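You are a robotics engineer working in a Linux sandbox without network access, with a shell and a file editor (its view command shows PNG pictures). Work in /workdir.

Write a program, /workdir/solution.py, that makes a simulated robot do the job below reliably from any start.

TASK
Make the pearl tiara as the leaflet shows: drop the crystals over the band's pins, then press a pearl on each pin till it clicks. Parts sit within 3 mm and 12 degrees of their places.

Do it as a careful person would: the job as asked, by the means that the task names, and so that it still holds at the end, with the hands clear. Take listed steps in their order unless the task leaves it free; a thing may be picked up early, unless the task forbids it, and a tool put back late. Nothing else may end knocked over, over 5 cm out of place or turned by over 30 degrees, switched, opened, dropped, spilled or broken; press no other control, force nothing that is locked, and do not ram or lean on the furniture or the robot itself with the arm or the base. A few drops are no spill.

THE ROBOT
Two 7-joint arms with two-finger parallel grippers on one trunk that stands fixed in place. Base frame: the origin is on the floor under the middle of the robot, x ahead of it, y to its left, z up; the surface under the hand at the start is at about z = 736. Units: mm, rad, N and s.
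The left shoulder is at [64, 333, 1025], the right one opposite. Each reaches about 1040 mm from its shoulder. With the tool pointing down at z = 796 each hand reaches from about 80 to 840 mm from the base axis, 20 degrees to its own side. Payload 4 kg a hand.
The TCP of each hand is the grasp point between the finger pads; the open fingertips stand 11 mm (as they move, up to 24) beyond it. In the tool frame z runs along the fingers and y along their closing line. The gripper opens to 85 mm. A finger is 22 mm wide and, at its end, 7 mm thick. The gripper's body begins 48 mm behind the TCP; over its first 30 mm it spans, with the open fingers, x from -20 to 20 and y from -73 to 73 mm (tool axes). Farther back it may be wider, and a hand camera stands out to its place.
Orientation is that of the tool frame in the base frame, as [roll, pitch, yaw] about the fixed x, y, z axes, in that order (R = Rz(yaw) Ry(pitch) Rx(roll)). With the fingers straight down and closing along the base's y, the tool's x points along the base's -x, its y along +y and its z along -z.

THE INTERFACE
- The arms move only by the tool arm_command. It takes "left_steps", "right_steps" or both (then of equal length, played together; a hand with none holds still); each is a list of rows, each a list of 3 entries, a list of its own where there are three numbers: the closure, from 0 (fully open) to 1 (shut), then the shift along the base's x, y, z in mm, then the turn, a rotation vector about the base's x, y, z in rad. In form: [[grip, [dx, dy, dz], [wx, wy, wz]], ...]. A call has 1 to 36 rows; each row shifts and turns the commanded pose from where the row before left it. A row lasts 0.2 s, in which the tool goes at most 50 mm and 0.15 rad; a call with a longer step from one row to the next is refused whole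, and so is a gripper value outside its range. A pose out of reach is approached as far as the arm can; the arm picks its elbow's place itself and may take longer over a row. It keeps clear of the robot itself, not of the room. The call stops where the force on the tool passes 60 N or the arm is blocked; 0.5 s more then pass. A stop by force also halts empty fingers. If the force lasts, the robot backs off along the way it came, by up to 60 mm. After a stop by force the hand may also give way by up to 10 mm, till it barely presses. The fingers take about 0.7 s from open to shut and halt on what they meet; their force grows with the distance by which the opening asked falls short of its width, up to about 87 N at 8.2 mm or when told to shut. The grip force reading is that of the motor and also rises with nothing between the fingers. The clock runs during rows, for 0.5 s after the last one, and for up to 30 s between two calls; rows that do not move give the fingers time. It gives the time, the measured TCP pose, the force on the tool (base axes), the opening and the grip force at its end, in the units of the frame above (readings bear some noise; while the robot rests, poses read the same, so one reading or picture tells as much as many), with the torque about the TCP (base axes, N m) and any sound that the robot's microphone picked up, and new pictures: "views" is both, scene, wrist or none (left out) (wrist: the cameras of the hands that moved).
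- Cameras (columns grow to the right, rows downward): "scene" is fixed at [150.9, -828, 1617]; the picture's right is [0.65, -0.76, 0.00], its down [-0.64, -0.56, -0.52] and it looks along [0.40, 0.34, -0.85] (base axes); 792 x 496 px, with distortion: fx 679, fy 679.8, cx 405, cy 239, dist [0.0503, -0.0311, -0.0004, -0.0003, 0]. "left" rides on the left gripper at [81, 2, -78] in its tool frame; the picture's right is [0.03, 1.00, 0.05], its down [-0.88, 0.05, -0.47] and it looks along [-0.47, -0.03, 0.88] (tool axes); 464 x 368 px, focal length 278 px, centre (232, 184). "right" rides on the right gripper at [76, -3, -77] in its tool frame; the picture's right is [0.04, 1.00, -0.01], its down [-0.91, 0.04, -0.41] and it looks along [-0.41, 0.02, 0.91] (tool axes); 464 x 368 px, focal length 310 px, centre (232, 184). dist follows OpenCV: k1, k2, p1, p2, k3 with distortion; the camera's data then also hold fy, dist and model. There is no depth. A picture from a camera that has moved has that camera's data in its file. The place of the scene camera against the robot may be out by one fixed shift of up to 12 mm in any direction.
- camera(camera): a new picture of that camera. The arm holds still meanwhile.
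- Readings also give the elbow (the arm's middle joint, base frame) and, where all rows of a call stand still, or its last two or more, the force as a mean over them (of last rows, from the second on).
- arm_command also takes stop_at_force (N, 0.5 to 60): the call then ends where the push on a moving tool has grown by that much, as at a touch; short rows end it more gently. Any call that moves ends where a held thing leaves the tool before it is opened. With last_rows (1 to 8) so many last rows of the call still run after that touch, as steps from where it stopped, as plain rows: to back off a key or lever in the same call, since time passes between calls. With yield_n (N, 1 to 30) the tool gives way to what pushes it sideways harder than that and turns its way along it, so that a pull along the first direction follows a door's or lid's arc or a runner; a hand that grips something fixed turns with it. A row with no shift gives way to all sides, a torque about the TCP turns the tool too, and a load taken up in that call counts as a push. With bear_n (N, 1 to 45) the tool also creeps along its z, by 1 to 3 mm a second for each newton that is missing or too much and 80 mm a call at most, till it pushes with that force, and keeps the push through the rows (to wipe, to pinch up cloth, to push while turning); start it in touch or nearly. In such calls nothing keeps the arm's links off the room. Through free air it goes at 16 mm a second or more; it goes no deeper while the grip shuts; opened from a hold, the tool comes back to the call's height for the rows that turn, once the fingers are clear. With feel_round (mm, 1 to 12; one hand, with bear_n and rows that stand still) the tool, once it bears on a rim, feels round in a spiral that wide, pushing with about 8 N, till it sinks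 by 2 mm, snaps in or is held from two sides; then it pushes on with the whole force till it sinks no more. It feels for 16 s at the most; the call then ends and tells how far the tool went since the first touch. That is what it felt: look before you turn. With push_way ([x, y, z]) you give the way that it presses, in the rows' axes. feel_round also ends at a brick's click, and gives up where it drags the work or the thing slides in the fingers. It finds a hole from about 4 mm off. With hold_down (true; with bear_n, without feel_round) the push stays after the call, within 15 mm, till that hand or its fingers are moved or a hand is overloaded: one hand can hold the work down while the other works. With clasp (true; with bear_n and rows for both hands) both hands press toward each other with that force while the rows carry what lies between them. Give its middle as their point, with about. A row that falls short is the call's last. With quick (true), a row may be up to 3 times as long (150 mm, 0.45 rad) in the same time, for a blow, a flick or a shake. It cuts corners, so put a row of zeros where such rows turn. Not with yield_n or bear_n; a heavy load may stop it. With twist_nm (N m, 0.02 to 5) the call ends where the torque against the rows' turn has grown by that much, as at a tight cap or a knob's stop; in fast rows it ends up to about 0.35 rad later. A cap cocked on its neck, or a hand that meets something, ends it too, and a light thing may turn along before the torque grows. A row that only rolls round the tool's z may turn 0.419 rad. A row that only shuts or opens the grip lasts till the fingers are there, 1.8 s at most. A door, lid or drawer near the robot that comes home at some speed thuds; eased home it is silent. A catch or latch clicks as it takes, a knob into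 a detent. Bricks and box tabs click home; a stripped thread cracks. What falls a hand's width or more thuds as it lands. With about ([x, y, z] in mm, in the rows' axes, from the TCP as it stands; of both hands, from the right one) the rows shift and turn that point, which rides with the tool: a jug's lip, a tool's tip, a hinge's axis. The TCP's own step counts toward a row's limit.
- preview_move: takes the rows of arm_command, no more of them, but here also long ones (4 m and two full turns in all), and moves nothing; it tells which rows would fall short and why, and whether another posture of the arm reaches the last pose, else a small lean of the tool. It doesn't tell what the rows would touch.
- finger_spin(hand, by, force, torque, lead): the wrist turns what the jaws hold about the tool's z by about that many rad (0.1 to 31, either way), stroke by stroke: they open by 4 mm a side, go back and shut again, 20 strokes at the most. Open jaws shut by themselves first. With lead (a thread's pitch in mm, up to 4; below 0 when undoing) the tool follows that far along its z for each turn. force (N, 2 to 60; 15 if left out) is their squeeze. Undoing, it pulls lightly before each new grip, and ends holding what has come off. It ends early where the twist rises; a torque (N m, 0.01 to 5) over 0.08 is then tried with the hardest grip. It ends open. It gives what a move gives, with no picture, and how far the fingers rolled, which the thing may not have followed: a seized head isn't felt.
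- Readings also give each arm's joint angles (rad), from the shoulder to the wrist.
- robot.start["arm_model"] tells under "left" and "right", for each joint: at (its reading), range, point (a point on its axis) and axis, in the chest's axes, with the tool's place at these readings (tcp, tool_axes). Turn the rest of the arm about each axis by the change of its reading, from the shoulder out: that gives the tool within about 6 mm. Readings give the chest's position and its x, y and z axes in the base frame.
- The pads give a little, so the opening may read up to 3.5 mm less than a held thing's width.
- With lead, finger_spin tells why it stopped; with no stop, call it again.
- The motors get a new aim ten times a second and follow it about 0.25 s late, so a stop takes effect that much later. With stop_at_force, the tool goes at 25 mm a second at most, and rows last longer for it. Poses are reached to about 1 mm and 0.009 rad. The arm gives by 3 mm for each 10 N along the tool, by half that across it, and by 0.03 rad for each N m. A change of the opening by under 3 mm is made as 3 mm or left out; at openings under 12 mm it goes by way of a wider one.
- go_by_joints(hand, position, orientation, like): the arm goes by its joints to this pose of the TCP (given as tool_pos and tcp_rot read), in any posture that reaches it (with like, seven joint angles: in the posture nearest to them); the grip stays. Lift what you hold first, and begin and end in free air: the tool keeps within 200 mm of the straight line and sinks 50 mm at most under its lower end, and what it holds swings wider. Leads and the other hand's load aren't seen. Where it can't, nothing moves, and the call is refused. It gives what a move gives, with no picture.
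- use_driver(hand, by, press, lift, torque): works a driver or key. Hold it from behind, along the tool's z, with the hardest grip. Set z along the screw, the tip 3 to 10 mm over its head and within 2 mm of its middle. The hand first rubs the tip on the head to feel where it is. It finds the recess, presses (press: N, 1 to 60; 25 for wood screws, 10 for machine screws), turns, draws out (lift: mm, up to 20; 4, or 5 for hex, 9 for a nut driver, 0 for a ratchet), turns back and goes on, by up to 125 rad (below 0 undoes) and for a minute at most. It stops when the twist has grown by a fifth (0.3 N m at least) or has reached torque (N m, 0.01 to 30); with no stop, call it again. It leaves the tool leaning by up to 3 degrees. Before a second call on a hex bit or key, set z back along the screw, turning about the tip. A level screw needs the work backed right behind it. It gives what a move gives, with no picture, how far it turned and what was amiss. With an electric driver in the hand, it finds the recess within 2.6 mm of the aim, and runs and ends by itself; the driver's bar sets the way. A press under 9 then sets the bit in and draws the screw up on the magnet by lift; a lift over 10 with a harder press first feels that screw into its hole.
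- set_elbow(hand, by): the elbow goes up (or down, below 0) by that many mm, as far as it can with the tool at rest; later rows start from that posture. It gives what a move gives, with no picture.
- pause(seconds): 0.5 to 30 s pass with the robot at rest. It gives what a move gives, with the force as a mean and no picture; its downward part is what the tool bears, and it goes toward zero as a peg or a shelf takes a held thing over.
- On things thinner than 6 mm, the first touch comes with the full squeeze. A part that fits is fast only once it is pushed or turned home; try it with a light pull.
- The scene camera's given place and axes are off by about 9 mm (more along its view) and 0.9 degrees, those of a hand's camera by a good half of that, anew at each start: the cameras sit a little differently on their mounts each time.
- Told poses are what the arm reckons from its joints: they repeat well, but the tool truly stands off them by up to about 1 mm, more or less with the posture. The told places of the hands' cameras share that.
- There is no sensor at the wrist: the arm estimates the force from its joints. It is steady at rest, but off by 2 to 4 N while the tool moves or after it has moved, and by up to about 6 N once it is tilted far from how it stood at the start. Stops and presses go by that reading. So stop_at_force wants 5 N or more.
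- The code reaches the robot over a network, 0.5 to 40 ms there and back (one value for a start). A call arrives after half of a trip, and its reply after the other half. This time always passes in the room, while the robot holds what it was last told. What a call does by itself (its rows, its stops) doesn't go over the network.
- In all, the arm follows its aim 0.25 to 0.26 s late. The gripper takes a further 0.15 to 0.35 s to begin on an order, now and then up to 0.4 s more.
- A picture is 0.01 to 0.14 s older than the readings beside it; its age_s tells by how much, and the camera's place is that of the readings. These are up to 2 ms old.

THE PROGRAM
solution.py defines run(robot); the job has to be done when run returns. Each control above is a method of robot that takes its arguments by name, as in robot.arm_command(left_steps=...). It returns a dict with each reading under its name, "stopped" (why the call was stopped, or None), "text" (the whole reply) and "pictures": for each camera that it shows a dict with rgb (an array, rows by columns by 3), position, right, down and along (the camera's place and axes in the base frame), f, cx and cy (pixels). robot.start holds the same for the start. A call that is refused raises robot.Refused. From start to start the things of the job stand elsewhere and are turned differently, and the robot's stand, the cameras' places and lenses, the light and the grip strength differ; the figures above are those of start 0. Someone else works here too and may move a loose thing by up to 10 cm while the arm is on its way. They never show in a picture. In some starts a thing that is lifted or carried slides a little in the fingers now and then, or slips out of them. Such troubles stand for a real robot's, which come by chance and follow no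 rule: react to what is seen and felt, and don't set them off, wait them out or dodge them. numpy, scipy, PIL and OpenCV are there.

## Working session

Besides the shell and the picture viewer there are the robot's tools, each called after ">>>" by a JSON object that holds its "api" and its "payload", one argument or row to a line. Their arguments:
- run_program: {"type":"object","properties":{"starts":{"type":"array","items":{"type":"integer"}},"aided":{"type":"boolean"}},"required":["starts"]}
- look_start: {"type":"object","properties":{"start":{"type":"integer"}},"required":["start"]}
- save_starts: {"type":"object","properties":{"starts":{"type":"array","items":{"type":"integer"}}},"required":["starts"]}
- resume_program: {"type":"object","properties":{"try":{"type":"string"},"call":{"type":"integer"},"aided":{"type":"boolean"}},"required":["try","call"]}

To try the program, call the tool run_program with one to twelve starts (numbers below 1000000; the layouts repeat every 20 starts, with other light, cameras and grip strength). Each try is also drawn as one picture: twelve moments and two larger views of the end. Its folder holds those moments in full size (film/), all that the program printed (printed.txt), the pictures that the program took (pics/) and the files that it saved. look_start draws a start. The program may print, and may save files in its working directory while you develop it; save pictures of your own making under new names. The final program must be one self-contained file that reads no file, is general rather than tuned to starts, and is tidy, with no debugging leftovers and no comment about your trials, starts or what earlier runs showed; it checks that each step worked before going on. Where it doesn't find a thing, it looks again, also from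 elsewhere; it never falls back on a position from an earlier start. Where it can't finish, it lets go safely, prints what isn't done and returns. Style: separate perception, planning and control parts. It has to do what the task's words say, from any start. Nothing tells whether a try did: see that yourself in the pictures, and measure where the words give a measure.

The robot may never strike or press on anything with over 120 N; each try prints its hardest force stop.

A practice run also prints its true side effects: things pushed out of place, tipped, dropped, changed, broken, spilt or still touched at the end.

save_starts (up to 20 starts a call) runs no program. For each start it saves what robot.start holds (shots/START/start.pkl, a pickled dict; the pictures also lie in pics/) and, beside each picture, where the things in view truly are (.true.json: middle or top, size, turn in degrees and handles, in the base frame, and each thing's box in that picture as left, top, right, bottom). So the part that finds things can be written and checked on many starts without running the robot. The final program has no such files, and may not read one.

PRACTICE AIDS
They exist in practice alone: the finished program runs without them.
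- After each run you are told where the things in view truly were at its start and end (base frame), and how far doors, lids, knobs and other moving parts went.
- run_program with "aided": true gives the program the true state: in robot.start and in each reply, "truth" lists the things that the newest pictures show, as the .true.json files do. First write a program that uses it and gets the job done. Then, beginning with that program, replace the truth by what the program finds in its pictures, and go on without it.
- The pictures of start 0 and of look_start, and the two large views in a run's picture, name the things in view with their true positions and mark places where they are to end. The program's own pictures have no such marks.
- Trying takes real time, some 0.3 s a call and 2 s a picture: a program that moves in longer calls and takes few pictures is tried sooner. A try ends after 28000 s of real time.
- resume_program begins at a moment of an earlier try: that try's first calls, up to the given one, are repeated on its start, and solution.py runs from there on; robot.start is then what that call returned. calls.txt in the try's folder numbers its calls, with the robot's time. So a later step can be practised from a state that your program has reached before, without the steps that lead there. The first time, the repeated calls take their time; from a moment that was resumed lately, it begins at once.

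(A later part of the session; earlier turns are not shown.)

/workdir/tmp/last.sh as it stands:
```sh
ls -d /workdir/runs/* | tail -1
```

```bash
cd /workdir && d=$(sh tmp/last.sh); cat $d/out.txt | tr -s ' '
```

```text
[16] Board(origin=array([ 529.47, -513.47, 746.49]), yaw=np.float64(-0.15446640934302644), scale=np.float64(1.0014540763167405)) [ 1.69 2.13 0.42 17.09 7.19 -1.03] [0.9 0.95 0.97 0.97 0.96 0.97 0.89 0.9 ]
[19] bead green crystal [ 481.72 -635.12 751.25] 1.92
[22] held [-0.91 -0.1 20.85] 0.74 pre [-0.36 0.23 20.85] 12.8 31.7
[26] staged [-0.24 -0.48 20.85] 0.49
[26] local [ 0.15 0. -0.34] [0.85]
[29] (0, 0) from [ 0.19 -0.27 -2.79] to [-0.01 -0.02 6.81] dF [ 0.75 -0.13 0.6 ] False 12.8 []
[33] (0.6, 0) from [ 1.16 0.08 -1.99] to [1.39 0.19 7.91] dF [0.11 0.17 2. ] False 12.8 []
[37] (-0.6, 0) from [-0.84 -0.24 -1.69] to [-0.37 -0.03 7.71] dF [-1.5 0.26 -0.1 ] False 12.8 []
[41] (0, 0.6) from [-0.36 1.37 -2.29] to [-0.04 1.07 6.71] dF [ 0.49 0.4 -0.8 ] False 12.8 []
[45] (0, -0.6) from [-0.96 -0.56 -2.29] to [-0.37 0.28 7.11] dF [-0.46 -0.53 0. ] False 12.8 []
[49] (1.2, 0) from [ 1.82 0.21 -1.19] to [0.74 0.42 7.41] dF [ 0.95 -0.73 -0.2 ] False 12.8 []
[53] (-1.2, 0) from [-1.71 -0.04 -1.89] to [-1.68 -0.18 0.51] dF [ 0.62 -0.52 -0.2 ] True 12.8 []
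[57] (0, 1.2) from [ 0.49 0.54 -1.89] to [0.57 0.85 6.71] dF [ 0.78 -0.27 -0.6 ] False 12.8 []
[61] (0, -1.2) from [-0.2 -1.63 -2.39] to [-0.5 -2.27 0.31] dF [ 0.05 0.44 -0.5 ] True 12.8 []
[65] (0, 1.8) from [ 0.04 0.61 -2.49] to [0.49 1.02 6.41] dF [-0.57 -1.06 -0.6 ] False 12.8 []
[69] (0, -1.8) from [ 0.57 -1.98 -2.19] to [ 0.19 -2.52 0.51] dF [-0.88 1.04 -0.9 ] True 12.8 []
[73] (1.8, 0) from [ 1.92 0.15 -2.09] to [ 1.45 -0.02 6.71] dF [ 0.33 -1.52 -0.8 ] False 12.8 []
[77] (-1.8, 0) from [-1.83 0.34 -1.39] to [-1.9 -0.33 0.31] dF [ 0.03 -0.14 0.3 ] True 12.8 []
[81] (0, 0) from [ 0.05 -0.48 -1.89] to [-0.2 -0.66 0.11] dF [-0.5 -0.04 -1.2 ] True 12.8 []
[83] after [-0.73 -0.22 20.85] 0.57
[93] bead round pearl [ 493.23 -392.07 752.5 ] 1.96
[96] held [-0.15 0.08 19.6 ] 0.67 pre [-0.23 0.1 19.6 ] 13.2 50.0
[100] staged [-0.49 0.18 19.6 ] 0.6
[100] local [-1.45 -0.22 -0.14] [0.81]
[103] (0, 0) from [ 0.44 -0.64 -2.32] to [ 0.36 -0.14 2.38] dF [0.28 0.75 0.2 ] False 13.2 []
[107] (0.6, 0) from [ 0.61 -0.2 -2.23] to [ 0.58 -0.01 2.07] dF [-0.74 0.79 0. ] False 13.2 []
[111] (-0.6, 0) from [-0.28 -0.55 -1.72] to [-0.26 -0.65 2.28] dF [ 0.74 0.42 -1.2 ] False 13.2 []
[115] (0, 0.6) from [-1.71 0.52 -2.02] to [-0.65 0.1 3.08] dF [-0.38 -0.16 0.5 ] False 13.2 []
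[119] (0, -0.6) from [ 0.17 -0.65 -2.32] to [-0.1 -0.38 2.18] dF [-0.01 1.92 0. ] False 13.2 []
[123] (1.2, 0) from [ 0.97 -0.11 -2.02] to [ 1.29 -0.06 2.68] dF [-1.53 -0.55 -0.1 ] False 13.2 []
[127] (-1.2, 0) from [-1.34 -0.24 -2.72] to [-1.5 -0.16 0.58] dF [-0.1 0.59 -5.2 ] False 13.2 []
[131] (0, 1.2) from [ 0.65 1.36 -1.92] to [0.55 1.14 2.38] dF [ 1.15 -0.83 0. ] False 13.2 []
[135] (0, -1.2) from [-0.43 -0.88 -2.92] to [-0.3 -1.06 0.58] dF [ 0.13 -0.79 -4. ] False 13.2 []
[139] (0, 1.8) from [ 0.06 1.73 -1.42] to [-0.08 1.3 3.18] dF [ 0.51 -0.63 -0.2 ] False 13.2 []
[143] (0, -1.8) from [ 0.38 -2.25 -1.82] to [ 0.08 -2.39 0.48] dF [ 0.33 0.46 -4.2 ] False 13.2 []
[147] (1.8, 0) from [ 1.49 -0.25 -2.62] to [1.51 0.02 0.58] dF [ 0.62 -0.1 -1.9 ] False 13.2 []
[151] (-1.8, 0) from [-1.63 0.05 -2.12] to [-1.83 0.02 0.58] dF [ 0.71 0.01 -4.7 ] False 13.2 []
[155] (0, 0) from [ 0.26 -0.36 -1.82] to [-0.7 -0.11 2.48] dF [ 0.66 -0.3 -0.8 ] False 13.2 []
[157] after [-0.65 0.46 19.6 ] 0.59
[159] press [-0.3 -0.05 -0.92] [0.3 0.66 0.1 ] []
[160] press [-0.32 0.05 0.28] [ 0.88 0.85 -0.3 ] []
[161] press [-0.37 -0.26 1.28] [ 0.15 0.33 -0.5 ] []
[162] press [-0.09 -0.11 2.18] [ 0.51 -0.02 -0.5 ] []
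[163] press [-0.2 -0.03 3.38] [ 0.29 -0.56 -0.2 ] []
[164] press [-0.38 -0.2 4.28] [ 0.21 -1.28 -0.3 ] []
[165] press [-0.39 -0.16 4.68] [ 0.44 -0.84 -1. ] []
[166] press [-0.39 -0.16 4.78] [ 0.74 -0.79 -2.9 ] []
[167] press [-0.57 -0.29 4.78] [ 1.18 -0.42 -5. ] []
[168] press [-0.85 -0.07 4.98] [ 0.7 -1.2 -6.8] []
[169] press [-0.87 -0.05 4.98] [ 0.23 -0.77 -8.2 ] []
[170] press [-0.8 -0.13 5.08] [ 0.49 -0.53 -10.2 ] []
[171] press [-0.88 -0.24 5.08] [ 0.87 -0.37 -12.2 ] []
[172] press [-0.99 -0.16 5.18] [ 1.41 0.03 -14.1 ] []
[173] press [-0.8 0.19 6.28] [ 1.71 0.07 -14.6 ] ['heard: snap']
[174] press [-0.79 0.09 6.28] [ 2.87 1.07 -16.7 ] []
[175] press [-0.89 0.07 6.28] [ 3.53 1.38 -19. ] []
[176] press [-0.93 0.05 6.28] [ 2.78 0.35 -20.3 ] []
[181] dict_keys(['stopped', 'text', 'time', 'left_tool_pos', 'left_tcp_rot', 'left_force', 'left_mean force', 'left_moment', 'left_grip_width', 'left_gripper_force', 'left_joint angles', 'left_elbow', 'right_tool_pos', 'right_tcp_rot', 'right_force', 'right_mean force', 'right_moment', 'right_grip_width', 'right_gripper_force', 'right_joint angles', 'right_elbow', "right joints allow a turn about the tool's z of", 'chest position', 'chest axes', 'truth', 'pictures'])
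```

```bash
cd /workdir && ls dev tmp runs && cat dev/a_head.py dev/b_board.py
```

```text
dev:
a_head.py
b_board.py
c_beads.py
d_plan.py
e_hand.py
x_log.py
x_setup.py
xlib.py

runs:
002_start0
003_start0
004_start0
004_start13
004_start17
004_start18
004_start2
004_start4
004_start7
004_start9
005_start0
006_start0
007_start0

tmp:
a.png
b.png
ba0.py
c.png
common.py
d.png
geo.py
last.sh
mont.py
rows.pkl
t1.py
t2.py
t3.py
"""Make the pearl tiara: thread the crystals on the band's pins, then click a pearl on each pin."""
from dataclasses import dataclass, replace

import cv2
import numpy as np
from scipy.spatial.transform import Rotation

# ======================================================================================
# The kit and the gripper (mm; the kit's figures are multiplied by its measured scale)
# ======================================================================================

UP = np.array([0.0, 0.0, 1.0])
CLOTH_HALF = np.array([94.5, 189.2])
CLOTH_HEIGHT_GUESS = 752.0
BAND_RADIUS, BAND_HALF_WIDTH, BAND_HEIGHT = 64.5, 2.0, 9.6
COLLAR_RADIUS, COLLAR_HEIGHT = 4.25, 11.4
FORMER_RADIUS, FORMER_HEIGHT = 61.35, 6.1
PIN_STEP = np.radians(24.0)
PIN_LENGTHS = (31.0, 25.5, 15.8, 6.3)
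PINS = range(-3, 4)



@dataclass(frozen=True, eq=False)
class Kind:
    """A kind of bead; `profile` holds (radius, height) pairs, counted from the middle of its widest girth."""
    name: str
    is_pearl: bool
    profile: np.ndarray

    @property
    def radius(self):
        return self.profile[:, 0].max()

    @property
    def foot(self):
        return -self.profile[:, 1].min()

    @property
    def height(self):
        return np.ptp(self.profile[:, 1])


def barrel(radius, half_axis, half_height):
    heights = np.linspace(-half_height, half_height, 25)
    return np.column_stack([radius * np.sqrt(1 - (heights / half_axis) ** 2), heights])


GREEN = Kind("green crystal", False, barrel(6.5, 5.7, 4.75))
PINK = Kind("pink crystal", False, barrel(6.5, 5.7, 4.75))
BLUE = Kind("blue crystal", False, barrel(7.95, 7.2, 6.1))
PEARL = Kind("round pearl", True, barrel(6.55, 6.55, 6.0))
DROP = Kind("drop pearl", True, np.vstack([barrel(7.55, 7.55, 6.9)[:17], [(6.3, 5.0), (4.7, 8.4), (2.6, 11.7), (0.8, 13.4)]]))

FINGER_HALF_WIDTH, FINGER_THICKNESS = 11.0, 7.5
FULL_OPENING = 85.0


def fingertip_reach(opening):
    """How far the fingertips stand beyond the TCP."""
    return np.sqrt(57.15 ** 2 - (opening / 2 - 5.5) ** 2) - 32.9


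def turn_z(angle):
    return Rotation.from_rotvec(UP * angle).as_matrix()


def unit(vectors):
    return vectors / np.linalg.norm(vectors, axis=-1, keepdims=True)


def level_distance(a, b):
    return np.linalg.norm((a - b)[..., :2], axis=-1)


@dataclass(frozen=True)
class Board:
    """The work board. Its origin is on the cloth under the band's centre, x away from the middle pin."""
    origin: np.ndarray
    yaw: float
    scale: float = 1.0

    def to_world(self, points):
        return np.asarray(points, float) * self.scale @ turn_z(self.yaw).T + self.origin

    def to_local(self, points):
        return (np.asarray(points, float) - self.origin) @ turn_z(self.yaw) / self.scale

    def on_pin(self, pin, height):
        """The point on a pin's axis at this height over its collar."""
        angle = pin * PIN_STEP
        return self.to_world([-BAND_RADIUS * np.cos(angle), BAND_RADIUS * np.sin(angle), COLLAR_HEIGHT + height])

    def pin_tip(self, pin):
        return self.on_pin(pin, PIN_LENGTHS[abs(pin)])

    def nudged(self, step):
        return Board(self.origin + step[:3], self.yaw + step[3], self.scale + step[4])


# ======================================================================================
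# Perception
# ======================================================================================

@dataclass(frozen=True)
class View:
    """A picture with its camera's pose; `free` marks the pixels that the fingers do not hide."""
    rgb: np.ndarray
    position: np.ndarray
    axes: np.ndarray
    focal: float
    centre: np.ndarray
    free: np.ndarray

    @staticmethod
    def of(picture):
        rgb = np.asarray(picture["rgb"], np.float32)
        axes = Rotation.from_matrix(np.column_stack([picture[k] for k in ("right", "down", "along")])).as_matrix()
        return View(rgb, np.array(picture["position"], float), axes, float(picture["f"]),
                    np.array([picture["cx"], picture["cy"]]) - 0.5, np.ones(rgb.shape[:2], bool))

    def nudged(self, step):
        """The same picture with the camera shifted and turned in its own axes."""
        return replace(self, position=self.position + self.axes @ step[:3],
                       axes=self.axes @ Rotation.from_rotvec(step[3:]).as_matrix())

    def hiding(self, solids, margin):
        """The same picture with these convex solids (arrays of corners) masked out."""
        hidden = np.zeros(self.free.shape, np.uint8)
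        for corners in solids:
            cv2.fillConvexPoly(hidden, cv2.convexHull(np.round(self.project(corners)).astype(np.int32)), 1)
        hidden = cv2.dilate(hidden, np.ones((2 * margin + 1,) * 2, np.uint8))
        return replace(self, free=self.free & (hidden == 0))

    def project(self, points):
        local = (np.asarray(points, float) - self.position) @ self.axes
        return local[..., :2] / np.maximum(local[..., 2:], 5.0) * self.focal + self.centre

    def ray(self, pixels):
        plane = (np.asarray(pixels, float) - self.centre) / self.focal
        return unit(np.concatenate([plane, np.ones_like(plane[..., :1])], axis=-1) @ self.axes.T)

    def at_height(self, point, height):
        """Where the line of sight through this point passes the given height."""
        way = point - self.position
        return self.position + way * (height - self.position[2]) / way[..., 2:]

    def shows(self, pixels):
        rows, columns = self.free.shape
        u, v = np.moveaxis(np.round(pixels).astype(int), -1, 0)
        inside = (u >= 2) & (u < columns - 2) & (v >= 2) & (v < rows - 2)
        return inside & self.free[np.clip(v, 0, rows - 1), np.clip(u, 0, columns - 1)]


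def sample(image, pixels):
    """The image's values at a two-dimensional array of pixel places."""
    pixels = np.asarray(pixels, np.float32)
    return cv2.remap(image, pixels[..., 0], pixels[..., 1], cv2.INTER_CUBIC, borderMode=cv2.BORDER_REPLICATE)


def blur(image, sigma):
    return cv2.GaussianBlur(image, (0, 0), sigma)


def blueness(rgb):
    return np.log((np.maximum(rgb[..., 2], 0) + 6) / (np.maximum(rgb[..., 0], 0) + 6))


def level_grid(xs, ys, height):
    x, y = np.meshgrid(xs, ys, indexing="ij")
    return np.stack([x, y, np.full_like(x, height)], axis=-1)


def spot_board(view, height):
    """Roughly find the blue cloth with the wooden former in its middle. Gives a Board or None."""
    cell = 5.0
    grid = level_grid(np.arange(150.0, 1050.0, cell), np.arange(-1000.0, 300.0, cell), height)
    pixels = view.project(grid)
    seen = view.shows(pixels).astype(np.float32)
    blue = blueness(sample(blur(view.rgb, 1.5), pixels)) * seen
    reach = np.arange(-240.0, 241.0, cell)
    best_score, best = 0.25, None
    for yaw in np.radians(np.arange(-60, 61, 3)):
        local = (level_grid(reach, reach, 0.0) @ turn_z(yaw))[..., :2]
        outside = (np.abs(local) - CLOTH_HALF).max(axis=-1)
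        radius = np.linalg.norm(local, axis=-1)
        means, enough = [], True
        for region in ((outside < 0) & (radius > BAND_RADIUS + 3), radius < FORMER_RADIUS, (outside > 0) & (outside < 20)):
            kernel = (region / region.sum()).astype(np.float32)
            share = cv2.filter2D(seen, -1, kernel, borderType=cv2.BORDER_CONSTANT)
            means.append(cv2.filter2D(blue, -1, kernel, borderType=cv2.BORDER_CONSTANT) / np.maximum(share, 0.01))
            enough = enough & (share > 0.4)
        cloth, former, table = means
        score = np.sqrt(np.maximum(cloth - former, 0) * np.maximum(cloth - table, 0)) * enough
        at = np.unravel_index(score.argmax(), score.shape)
        if score[at] > best_score:
            best_score, best = score[at], Board(grid[at], yaw)
    return best


def board_edges():
    """Points on the edges of band, former and cloth: places, tangents, and which of them are the band's."""
    def arc(centre, radius, height, angles):
        cos, sin = np.cos(angles), np.sin(angles)
        return np.column_stack([centre[0] - radius * cos, centre[1] + radius * sin, height + 0 * cos, sin, cos, 0 * cos])

    angles = np.radians(np.arange(-106, 107, 1.5))
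    angles = angles[np.abs(angles[:, None] - PIN_STEP * np.array(PINS)).min(axis=1) > 0.1]
    band = [arc((0, 0), BAND_RADIUS + side * BAND_HALF_WIDTH, BAND_HEIGHT, angles) for side in (-1, 1)]
    bulge = np.radians(np.arange(-48, 49, 12))
    for pin in PINS:
        centre = Board(np.zeros(3), 0.0).on_pin(pin, 0.0)
        band.append(arc(centre, COLLAR_RADIUS, COLLAR_HEIGHT, np.r_[bulge, bulge + np.pi] + pin * PIN_STEP))
    rest = [arc((0, 0), FORMER_RADIUS, FORMER_HEIGHT, np.radians(np.arange(124, 237, 1.5)))]
    for along, across in ((0, 1), (1, 0)):
        steps = np.arange(10 - CLOTH_HALF[along], CLOTH_HALF[along] - 10, 6.0)
        for side in (-1, 1):
            line = np.zeros((len(steps), 6))
            line[:, along], line[:, across], line[:, 3 + along] = steps, side * CLOTH_HALF[across], 1.0
            rest.append(line)
    edges = np.vstack(band + rest)
    return edges[:, :3], edges[:, 3:], np.arange(len(edges)) < sum(map(len, band))


EDGE_POINTS, EDGE_TANGENTS, EDGE_ON_BAND = board_edges()


def match_edges(view, board, search):
    """For the board's edge points, the strongest edge within `search` pixels: indices, pixels and normals."""
    pixels = view.project(board.to_world(EDGE_POINTS))
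    tangents = view.project(board.to_world(EDGE_POINTS + 0.1 * EDGE_TANGENTS)) - pixels
    normals = unit(tangents[:, ::-1] * [1, -1] + 1e-9)
    usable = view.shows(pixels + search * normals) & view.shows(pixels - search * normals)
    index = np.flatnonzero(usable & (~EDGE_ON_BAND | (search < 4)))
    if not len(index):
        return index, pixels[index], normals[index]
    offsets = np.arange(-search - 1, search + 1.01, 0.25)
    profiles = sample(blur(view.rgb, 0.7), pixels[index, None] + normals[index, None] * offsets[:, None])
    light = np.maximum(profiles, 0) ** 2
    change = (light[:, 4:] - light[:, :-4]) / (2 * profiles.mean(axis=(1, 2), keepdims=True) + 10)
    strength = np.linalg.norm(change, axis=-1)
    on_cloth = EDGE_POINTS[index, 2] == 0
    strength[on_cloth] = np.abs(change[on_cloth] @ [1.0, 0.0, -1.3])
    rows, peak = np.arange(len(index)), strength.argmax(axis=1)
    inner = np.clip(peak, 2, strength.shape[1] - 3)
    before, at, after = (strength[rows, inner + k] for k in (-2, 0, 2))
    offset = offsets[2 + inner] + 0.25 * (before - after) / np.minimum(before - 2 * at + after, -1e-6)
    good = (peak == inner) & (at > 6)
    return index[good], (pixels[index] + normals[index] * offset[:, None])[good], normals[index][good]


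def fit_board(views, board, searches, board_sigma, mount_sigma=(1e-6,) * 6):
    """Fit the board's edges in these views, and with them an error of the camera's mount.

    Gives the board, the mount's correction and, for each view, the share of the band's and the
    former's visible edge points that fit.
    """
    sigma = np.r_[board_sigma, mount_sigma, np.tile([0.3] * 3 + [0.0007] * 3, len(views))]
    state = np.zeros(len(sigma))

    def misses(view, values, match):
        index, found, normals = match
        seen = view.nudged(values[5:11]).nudged(values[11:])
        return ((seen.project(board.nudged(values).to_world(EDGE_POINTS[index])) - found) * normals).sum(axis=1)

    own = [np.r_[0:11, 11 + 6 * k:17 + 6 * k] for k in range(len(views))]
    for search in searches:
        values = state * sigma
        matches = [match_edges(view.nudged(values[5:11]).nudged(values[ids[11:]]), board.nudged(values), search)
                   for view, ids in zip(views, own)]
        for _ in range(3):
            normal, slope = np.eye(len(state)), state.copy()
            for view, ids, match in zip(views, own, matches):
                values = (state * sigma)[ids]
                miss = misses(view, values, match)
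                jacobian = np.column_stack([(misses(view, values + step, match) - miss) / 0.01
                                            for step in np.diag(0.01 * sigma[ids])])
                spread = np.where(EDGE_POINTS[match[0], 2] == 0, 0.6, 0.3) * search
                weight = 1 / (1 + (5 * miss / search) ** 2) / spread ** 2
                normal[np.ix_(ids, ids)] += jacobian.T @ (jacobian * weight[:, None])
                slope[ids] += jacobian.T @ (miss * weight)
            state -= np.linalg.solve(normal, slope)
    values = state * sigma
    fitted, raised = board.nudged(values), EDGE_POINTS[:, 2] > 0
    shares = []
    for view, ids, match in zip(views, own, matches):
        visible = view.shows(view.nudged(values[5:11]).project(fitted.to_world(EDGE_POINTS[raised]))).sum()
        shares.append(((np.abs(misses(view, values[ids], match)) < 0.7) & raised[match[0]]).sum() / max(visible, 60))
    return fitted, values[5:11], np.array(shares)


def finger_solids(position, rotation, opening):
    """Convex solids that enclose the fingers and their links."""
    tip, inner = fingertip_reach(opening), opening / 2
    pad = [(FINGER_HALF_WIDTH, y, z) for y in (inner, inner + FINGER_THICKNESS) for z in (tip, tip - 38)]
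    holder = [(8, inner + 7, tip - 4), (8, inner + 15, tip - 8), (14, inner + 28, tip - 40), (14, inner, tip - 40)]
    links = [(20, y, z) for y, z in ((inner, tip - 38), (inner + 30, tip - 38), (73, -48), (0, -48))]
    return [np.array([(front * x, side * y, z) for x, y, z in shape for front in (-1, 1)]) @ rotation.T + position
            for shape in (pad, holder, links) for side in (-1, 1)]
```

```bash
cd /workdir && cat dev/c_beads.py dev/d_plan.py dev/e_hand.py dev/x_log.py dev/x_setup.py tmp/common.py tmp/mont.py
```

```text
def outline(view, centres, kind, scale, count=48):
    """Points on the outline of an upright bead as this view sees it, and their outward directions."""
    sight = unit(centres - view.position)
    across = unit(np.cross(view.axes[:, 1], sight))[..., None, :]
    down = np.cross(sight[..., None, :], across)
    angles = np.arange(count)[:, None] * 2 * np.pi / count
    outward = np.cos(angles) * across + np.sin(angles) * down
    rises = np.linspace(-1, 1, 41)
    extents = (kind.profile @ [np.sqrt(1 - rises ** 2), rises]).max(axis=0) * scale
    return centres[..., None, :] + outward * np.interp(outward[..., 2:], rises, extents), outward


def before_cloth(view, board, points):
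    """Whether these points are seen against bare cloth."""
    local = board.to_local(view.at_height(points, board.origin[2]))[..., :2]
    return (np.abs(local) < CLOTH_HALF - 1.0).all(axis=-1) & (np.linalg.norm(local, axis=-1) > BAND_RADIUS + 3)


def rim_contrast(view, warmth, board, centres, kind):
    """How evenly, from 0 to 1, a bead at each of these centres stands out from the cloth all round."""
    points, outward = outline(view, centres, kind, board.scale, 24)
    outer = view.project(points + 1.3 * outward)
    usable = view.shows(outer) & before_cloth(view, board, points + 1.6 * outward)
    step = sample(warmth, view.project(points - (2.0 if kind.is_pearl else 0.5) * outward)) - sample(warmth, outer)
    return (np.tanh(step / 0.15) * usable).sum(axis=-1) / np.maximum(usable.sum(axis=-1), 17)


def warmth_of(view):
    return blur(np.log(view.rgb @ np.float32([0.6, 0.4, 0.0]) + 8), 0.7)


def fit_outline(view, centre, kind, scale, search):
    """Shift a bead across the line of sight till its outline lies on edges. Gives its centre and the fit, 0 to 1."""
    image = blur(np.log(view.rgb + 12), 0.6)
    for span, step in ((search, 0.25), (0.5, 0.04)):
        points, outward = outline(view, centre, kind, scale)
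        offsets = np.arange(-1.5 * span - 0.5, 1.5 * span + 0.55, 0.05)
        spokes = points[:, None] + outward[:, None] * offsets[:, None]
        sideways = np.roll(outward, len(outward) // 4, axis=0)

        def change(way):
            ahead, behind = (sample(image, view.project(spokes + k * way[:, None])) for k in (0.3, -0.3))
            return np.linalg.norm(ahead - behind, axis=-1)

        evidence = np.tanh(np.maximum(change(outward) - change(sideways), 0) / 0.4) * view.shows(view.project(spokes))
        steps = np.arange(-span, span + step / 2, step)
        shifts = (steps[:, None, None] * outward[0] + steps[None, :, None] * sideways[0]).reshape(-1, 3)
        scores = np.mean([np.interp(shifts @ way, offsets, row) for way, row in zip(outward, evidence)], axis=0)
        centre = centre + shifts[scores.argmax()]
    return centre, scores.max()


@dataclass(frozen=True, eq=False)
class Bead:
    """A bead that was seen; `evidence` is over SURE for one that is beyond doubt."""
    kind: Kind
    centre: np.ndarray
    evidence: float


DOUBTFUL, SURE = 0.9, 1.15


def tint(view, board, centre):
    """A bead's colour against the cloth round it, as log ratios: its median, and the red of its brighter parts."""
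    outward = outline(view, centre, GREEN, board.scale)[1][:, None]
    inside, around = (centre + outward * radii[:, None] for radii in (np.arange(2, 5.1, 0.5), np.arange(10, 15.1)))
    colours = []
    for points in (inside, around):
        pixels = view.project(points)
        usable = view.shows(pixels) & before_cloth(view, board, points)
        colours.append(np.maximum(sample(view.rgb, pixels), 1)[usable | ~usable.any()])
    cloth = np.median(colours[1], axis=0)
    return np.log(np.median(colours[0], axis=0) / cloth), np.log(np.percentile(colours[0][:, 0], 75) / cloth[0])


def identify(view, warmth, board, centre):
    """Tell the kind and the exact place of a bead that lies about here on the cloth."""
    fits = {kind: fit_outline(view, centre, kind, board.scale, 2.0) for kind in (GREEN, BLUE, PEARL, DROP)}
    fits[PINK] = fits[GREEN]
    (red, green, blue), shine = tint(view, board, max(fits.values(), key=lambda fit: fit[1])[0])
    if shine > 0.78:
        kind = DROP if fits[DROP][1] > fits[PEARL][1] - 0.1 else PEARL
    elif red - green > 0.1:
        kind = PINK
    else:
        kind = BLUE if (0.21 - green + blue) + 0.3 * (fits[BLUE][1] - fits[GREEN][1]) > 0 else GREEN
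    centre, fit = fits[kind]
    contrast = rim_contrast(view, warmth, board, centre[None], kind)[0]
    return Bead(kind, view.at_height(centre, board.origin[2] + kind.foot * board.scale), contrast + fit)


def find_beads(view, board, near=None, within=np.inf):
    """The beads that this view shows on the cloth, if asked only those near a place."""
    cells = level_grid(*(np.arange(-half, half, 1.0) for half in CLOTH_HALF), PEARL.foot)
    grid = board.to_world(cells)
    usable = view.shows(view.project(grid)) & (unit(view.position - grid)[..., 2] > 0.62)
    usable &= np.linalg.norm(cells[..., :2], axis=-1) > BAND_RADIUS + 7
    if near is not None:
        usable &= level_distance(grid, near) < within
    if not usable.any():
        return []
    warmth, scores = warmth_of(view), np.zeros(usable.shape, np.float32)
    scores[usable] = np.concatenate([
        np.max([rim_contrast(view, warmth, board, part, kind) for kind in (GREEN, BLUE, PEARL)], axis=0)
        for part in np.array_split(grid[usable], usable.sum() // 4000 + 1)])
    peaks = (scores > 0.55) & (scores == cv2.dilate(scores, np.ones((17, 17), np.uint8)))
    return distinct([identify(view, warmth, board, centre) for centre in grid[peaks]])


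def distinct(beads):
    """The best sighting of each bead, the clearest first."""
    kept = []
    for bead in sorted(beads, key=lambda bead: -bead.evidence):
        if bead.evidence > DOUBTFUL and all(level_distance(bead.centre, other.centre) > 9 for other in kept):
            kept.append(bead)
    return kept


# ======================================================================================
# Planning
# ======================================================================================

def tool_rotation(yaw, lean=0.0):
    """Fingers down, leaning forward about their closing line, then turned about the vertical."""
    return turn_z(yaw) @ Rotation.from_rotvec([0.0, -lean, 0.0]).as_matrix() @ np.diag([-1.0, 1.0, -1.0])


# ======================================================================================
# Control
# ======================================================================================

class Hand:
    """The right arm with its gripper and camera."""

    def __init__(self, robot):
        self.robot, self.reading = robot, robot.start
        self.asked_opening = FULL_OPENING
        self.mount_error = np.zeros(6)
        camera = View.of(robot.start["pictures"]["right"])
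        self.camera_place = self.to_tool(camera.position)
        self.camera_sight = self.rotation.T @ camera.axes[:, 2]

    @property
    def position(self):
        return np.array(self.reading["right_tool_pos"], float)

    @property
    def rotation(self):
        return Rotation.from_euler("xyz", self.reading["right_tcp_rot"]).as_matrix()

    @property
    def force(self):
        return np.array(self.reading["right_force"], float)

    @property
    def opening(self):
        return self.reading["right_grip_width"]

    @property
    def stopped(self):
        return bool(self.reading["stopped"])

    def to_tool(self, point):
        return self.rotation.T @ (point - self.position)

    def to_world(self, point):
        return self.position + self.rotation @ point

    def play(self, shifts, turn=(0.0, 0.0, 0.0), **options):
        """Run these shifts as rows, with the turn spread over them."""
        shifts = np.diff(np.round(np.cumsum(shifts, axis=0), 1), axis=0, prepend=0)
        grip = float(np.clip(1 - self.asked_opening / FULL_OPENING, 0, 1))
        rows = [[grip, shift.tolist(), (np.asarray(turn) / len(shifts)).tolist()] for shift in shifts]
        self.reading = self.robot.arm_command(right_steps=rows, **options)

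    def shift(self, way, turn=(0.0, 0.0, 0.0), pace=35.0, **options):
        """Go straight, by at most `pace` mm a row where the rows suffice."""
        count = int(np.clip(np.ceil(max(np.linalg.norm(way) / pace, np.linalg.norm(turn) / 0.14)), 1, 36))
        self.play([np.asarray(way, float) / count] * count, turn, **options)

    def move(self, target, rotation, point=(0.0, 0.0, 0.0), **options):
        """Bring a point of the tool to the target, with the tool turned as given."""
        turn = Rotation.from_matrix(rotation @ self.rotation.T).as_rotvec()
        self.shift(target - rotation @ point - self.position, turn, **options)

    def grip(self, opening):
        self.asked_opening = opening
        self.play(np.zeros((2, 3)))

    def view_of(self, picture, margin):
        view = View.of(picture).nudged(self.mount_error)
        return view.hiding(finger_solids(self.position, self.rotation, self.opening), margin)

    def look(self, margin=3):
        self.play(np.zeros((1, 3)), views="wrist")
        return self.view_of(self.reading["pictures"]["right"], margin)

    def look_at(self, target, distance, rotation, margin=3):
        self.move(target, rotation, self.camera_place + distance * self.camera_sight)
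        return self.look(margin)


import pickle, sys
np.set_printoptions(precision=2,suppress=True,linewidth=200)
_out=open('out.txt','w',buffering=1)
_N=[0]
def dbg(*a): print(f'[{_N[0]}]',*[round(float(x),2) if isinstance(x,(float,np.floating)) else x for x in a],file=_out)
class Spy:
    def __init__(s,r): s._r=r; s.start=r.start; s.Refused=r.Refused; s._f=open('log.pks','wb'); pickle.dump((0,'start',{},r.start),s._f)
    def __getattr__(s,n):
        def f(**k):
            o=getattr(s._r,n)(**k); _N[0]+=1; pickle.dump((_N[0],n,k,o),s._f); s._f.flush(); return o
        return f
def extra(h): return [l for l in h.reading['text'].split('\n') if not l.startswith(('left','right_','right joints','chest','time'))]
def setup(robot):
    h=Hand(Spy(robot)); rad=np.radians
    b=spot_board(h.view_of(robot.start['pictures']['right'],12),752)
    v=h.look_at(b.origin,330,tool_rotation(b.yaw),12); b=spot_board(v,752)
    b,_,q=fit_board([v],b,(12,8,5,3,2),(10,10,.01,.1,.05)); V=[v]
    for yaw,lean,d,t in ((0,0,190,(0,-110,0)),(0,20,170,(-15,0,10)),(-20,0,170,(-15,0,10)),(60,-12,170,(-15,0,10)),(130,0,170,(-15,0,10)),(90,20,170,(-15,0,10)),(0,0,190,(0,110,0))):
        V.append(h.look_at(b.to_world(t),d,tool_rotation(rad(yaw),rad(lean)),12))
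    b,h.mount_error,q=fit_board(V,b,(20,12,7,4,3,2,1.5),(10,10,10,.05,.05),(6,6,8,.015,.015,.015))
    dbg(b,h.mount_error*[1,1,1,1e3,1e3,1e3],q)
    return h,b
def pick(h,b,xy,R,squeeze):
    P=np.r_[xy,b.origin[2]+5];tip=fingertip_reach(14);h.asked_opening=23
    h.move(P+60*UP,R,[0,0,tip]);h.move(P+22*UP,R,[0,0,tip]);v=h.look()
    bead=find_beads(v,b,P,10)[0];dbg('bead',bead.kind.name,bead.centre,bead.evidence)
    h.move(bead.centre,R,[0,0,tip-bead.kind.foot+1.5],pace=8)
    h.grip(2*bead.kind.radius-squeeze);v=h.look(0)
    c,f=fit_outline(v,bead.centre,bead.kind,b.scale,2.0);c=v.at_height(c,bead.centre[2]);held=h.to_tool(c);dbg('held',held,f,'pre',h.to_tool(bead.centre),h.opening,h.reading['right_gripper_force'])
    h.shift(60*UP,pace=15)
    return bead.kind,held
def stage(h,b,kind,held,pin,R):
    tip=b.pin_tip(pin);P=tip+unit((b.origin-tip)*[1,1,0])*30;P[2]=b.origin[2]+60
    h.move(P,R,held,pace=25);P[2]=tip[2]+kind.foot+5;h.move(P,R,held,pace=15);v=h.look(0)
    c,f=fit_outline(v,h.to_world(held),kind,b.scale,2.0);held=h.to_tool(v.at_height(c,h.to_world(held)[2]));dbg('staged',held,f)
    b2,_,q=fit_board([v],b,(3,2,1.5),(2,2,2,.01,1e-6));dbg('local',b2.pin_tip(pin)-tip,q)
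    return b2,held
import sys,pickle,time,json,os,glob
sys.path.insert(0,'/workdir/tmp')
from mont import mont
for _f in sorted(glob.glob('/workdir/dev/[a-h]_*.py')): exec(compile(open(_f).read(),_f,'exec'))
np.set_printoptions(precision=2,suppress=True,linewidth=200)
def view_of(o,mount=np.zeros(6),margin=10):
    return View.of(o['pictures']['right']).nudged(mount).hiding(finger_solids(np.array(o['right_tool_pos']),Rotation.from_euler('xyz',o['right_tcp_rot']).as_matrix(),o['right_grip_width']),margin)
KN={'green tiara crystal':'green','pink tiara crystal':'pink','large blue tiara crystal':'blue','round tiara pearl':'pearl','tiara drop pearl':'drop'}
def calib4(s):
    L=pickle.load(open(f'/workdir/runs/004_start{s}/log.pkl','rb'));V=[view_of(o) for o in L]
    b=spot_board(V[2],752)
    b,_,q=fit_board(V[2:3],b,(12,8,5,3,2),(10,10,.01,.1,.05))
    b,m,q=fit_board(V[1:],b,(20,12,7,4,3,2,1.5),(10,10,10,.05,.05),(6,6,8,.015,.015,.015))
    return [view_of(o,m,3) for o in L],b,m,[(KN[t['name']],np.array(t['centre'])) for t in L[0]['truth'] if t['name'] in KN]
def bgr(v): return np.clip(v.rgb[...,::-1],0,255).astype(np.uint8)
def crop(v,P,half=11,n=110):
    d=unit(P-v.position);a=unit(np.cross(v.axes[:,1],d));b=np.cross(d,a);t=np.linspace(-half,half,n)
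    return np.clip(sample(v.rgb,v.project(P+t[None,:,None]*a+t[:,None,None]*b)),0,255).astype(np.uint8)[...,::-1].copy()
import sys, cv2, numpy as np
def mont(files, cols, out, scale=1):
    ims=[cv2.imread(f) if isinstance(f,str) else f for f in files]
    ims=[cv2.resize(i,None,fx=scale,fy=scale,interpolation=cv2.INTER_CUBIC) if scale!=1 else i for i in ims]
    h=max(i.shape[0] for i in ims); w=max(i.shape[1] for i in ims)
    rows=(len(ims)+cols-1)//cols
    M=np.zeros((rows*h,cols*w,3),np.uint8)
    for k,i in enumerate(ims):
        M[(k//cols)*h:(k//cols)*h+i.shape[0],(k%cols)*w:(k%cols)*w+i.shape[1]]=i
    cv2.imwrite(out,M)
if __name__=='__main__':
    mont(sys.argv[4:],int(sys.argv[2]),sys.argv[1],float(sys.argv[3]))
```

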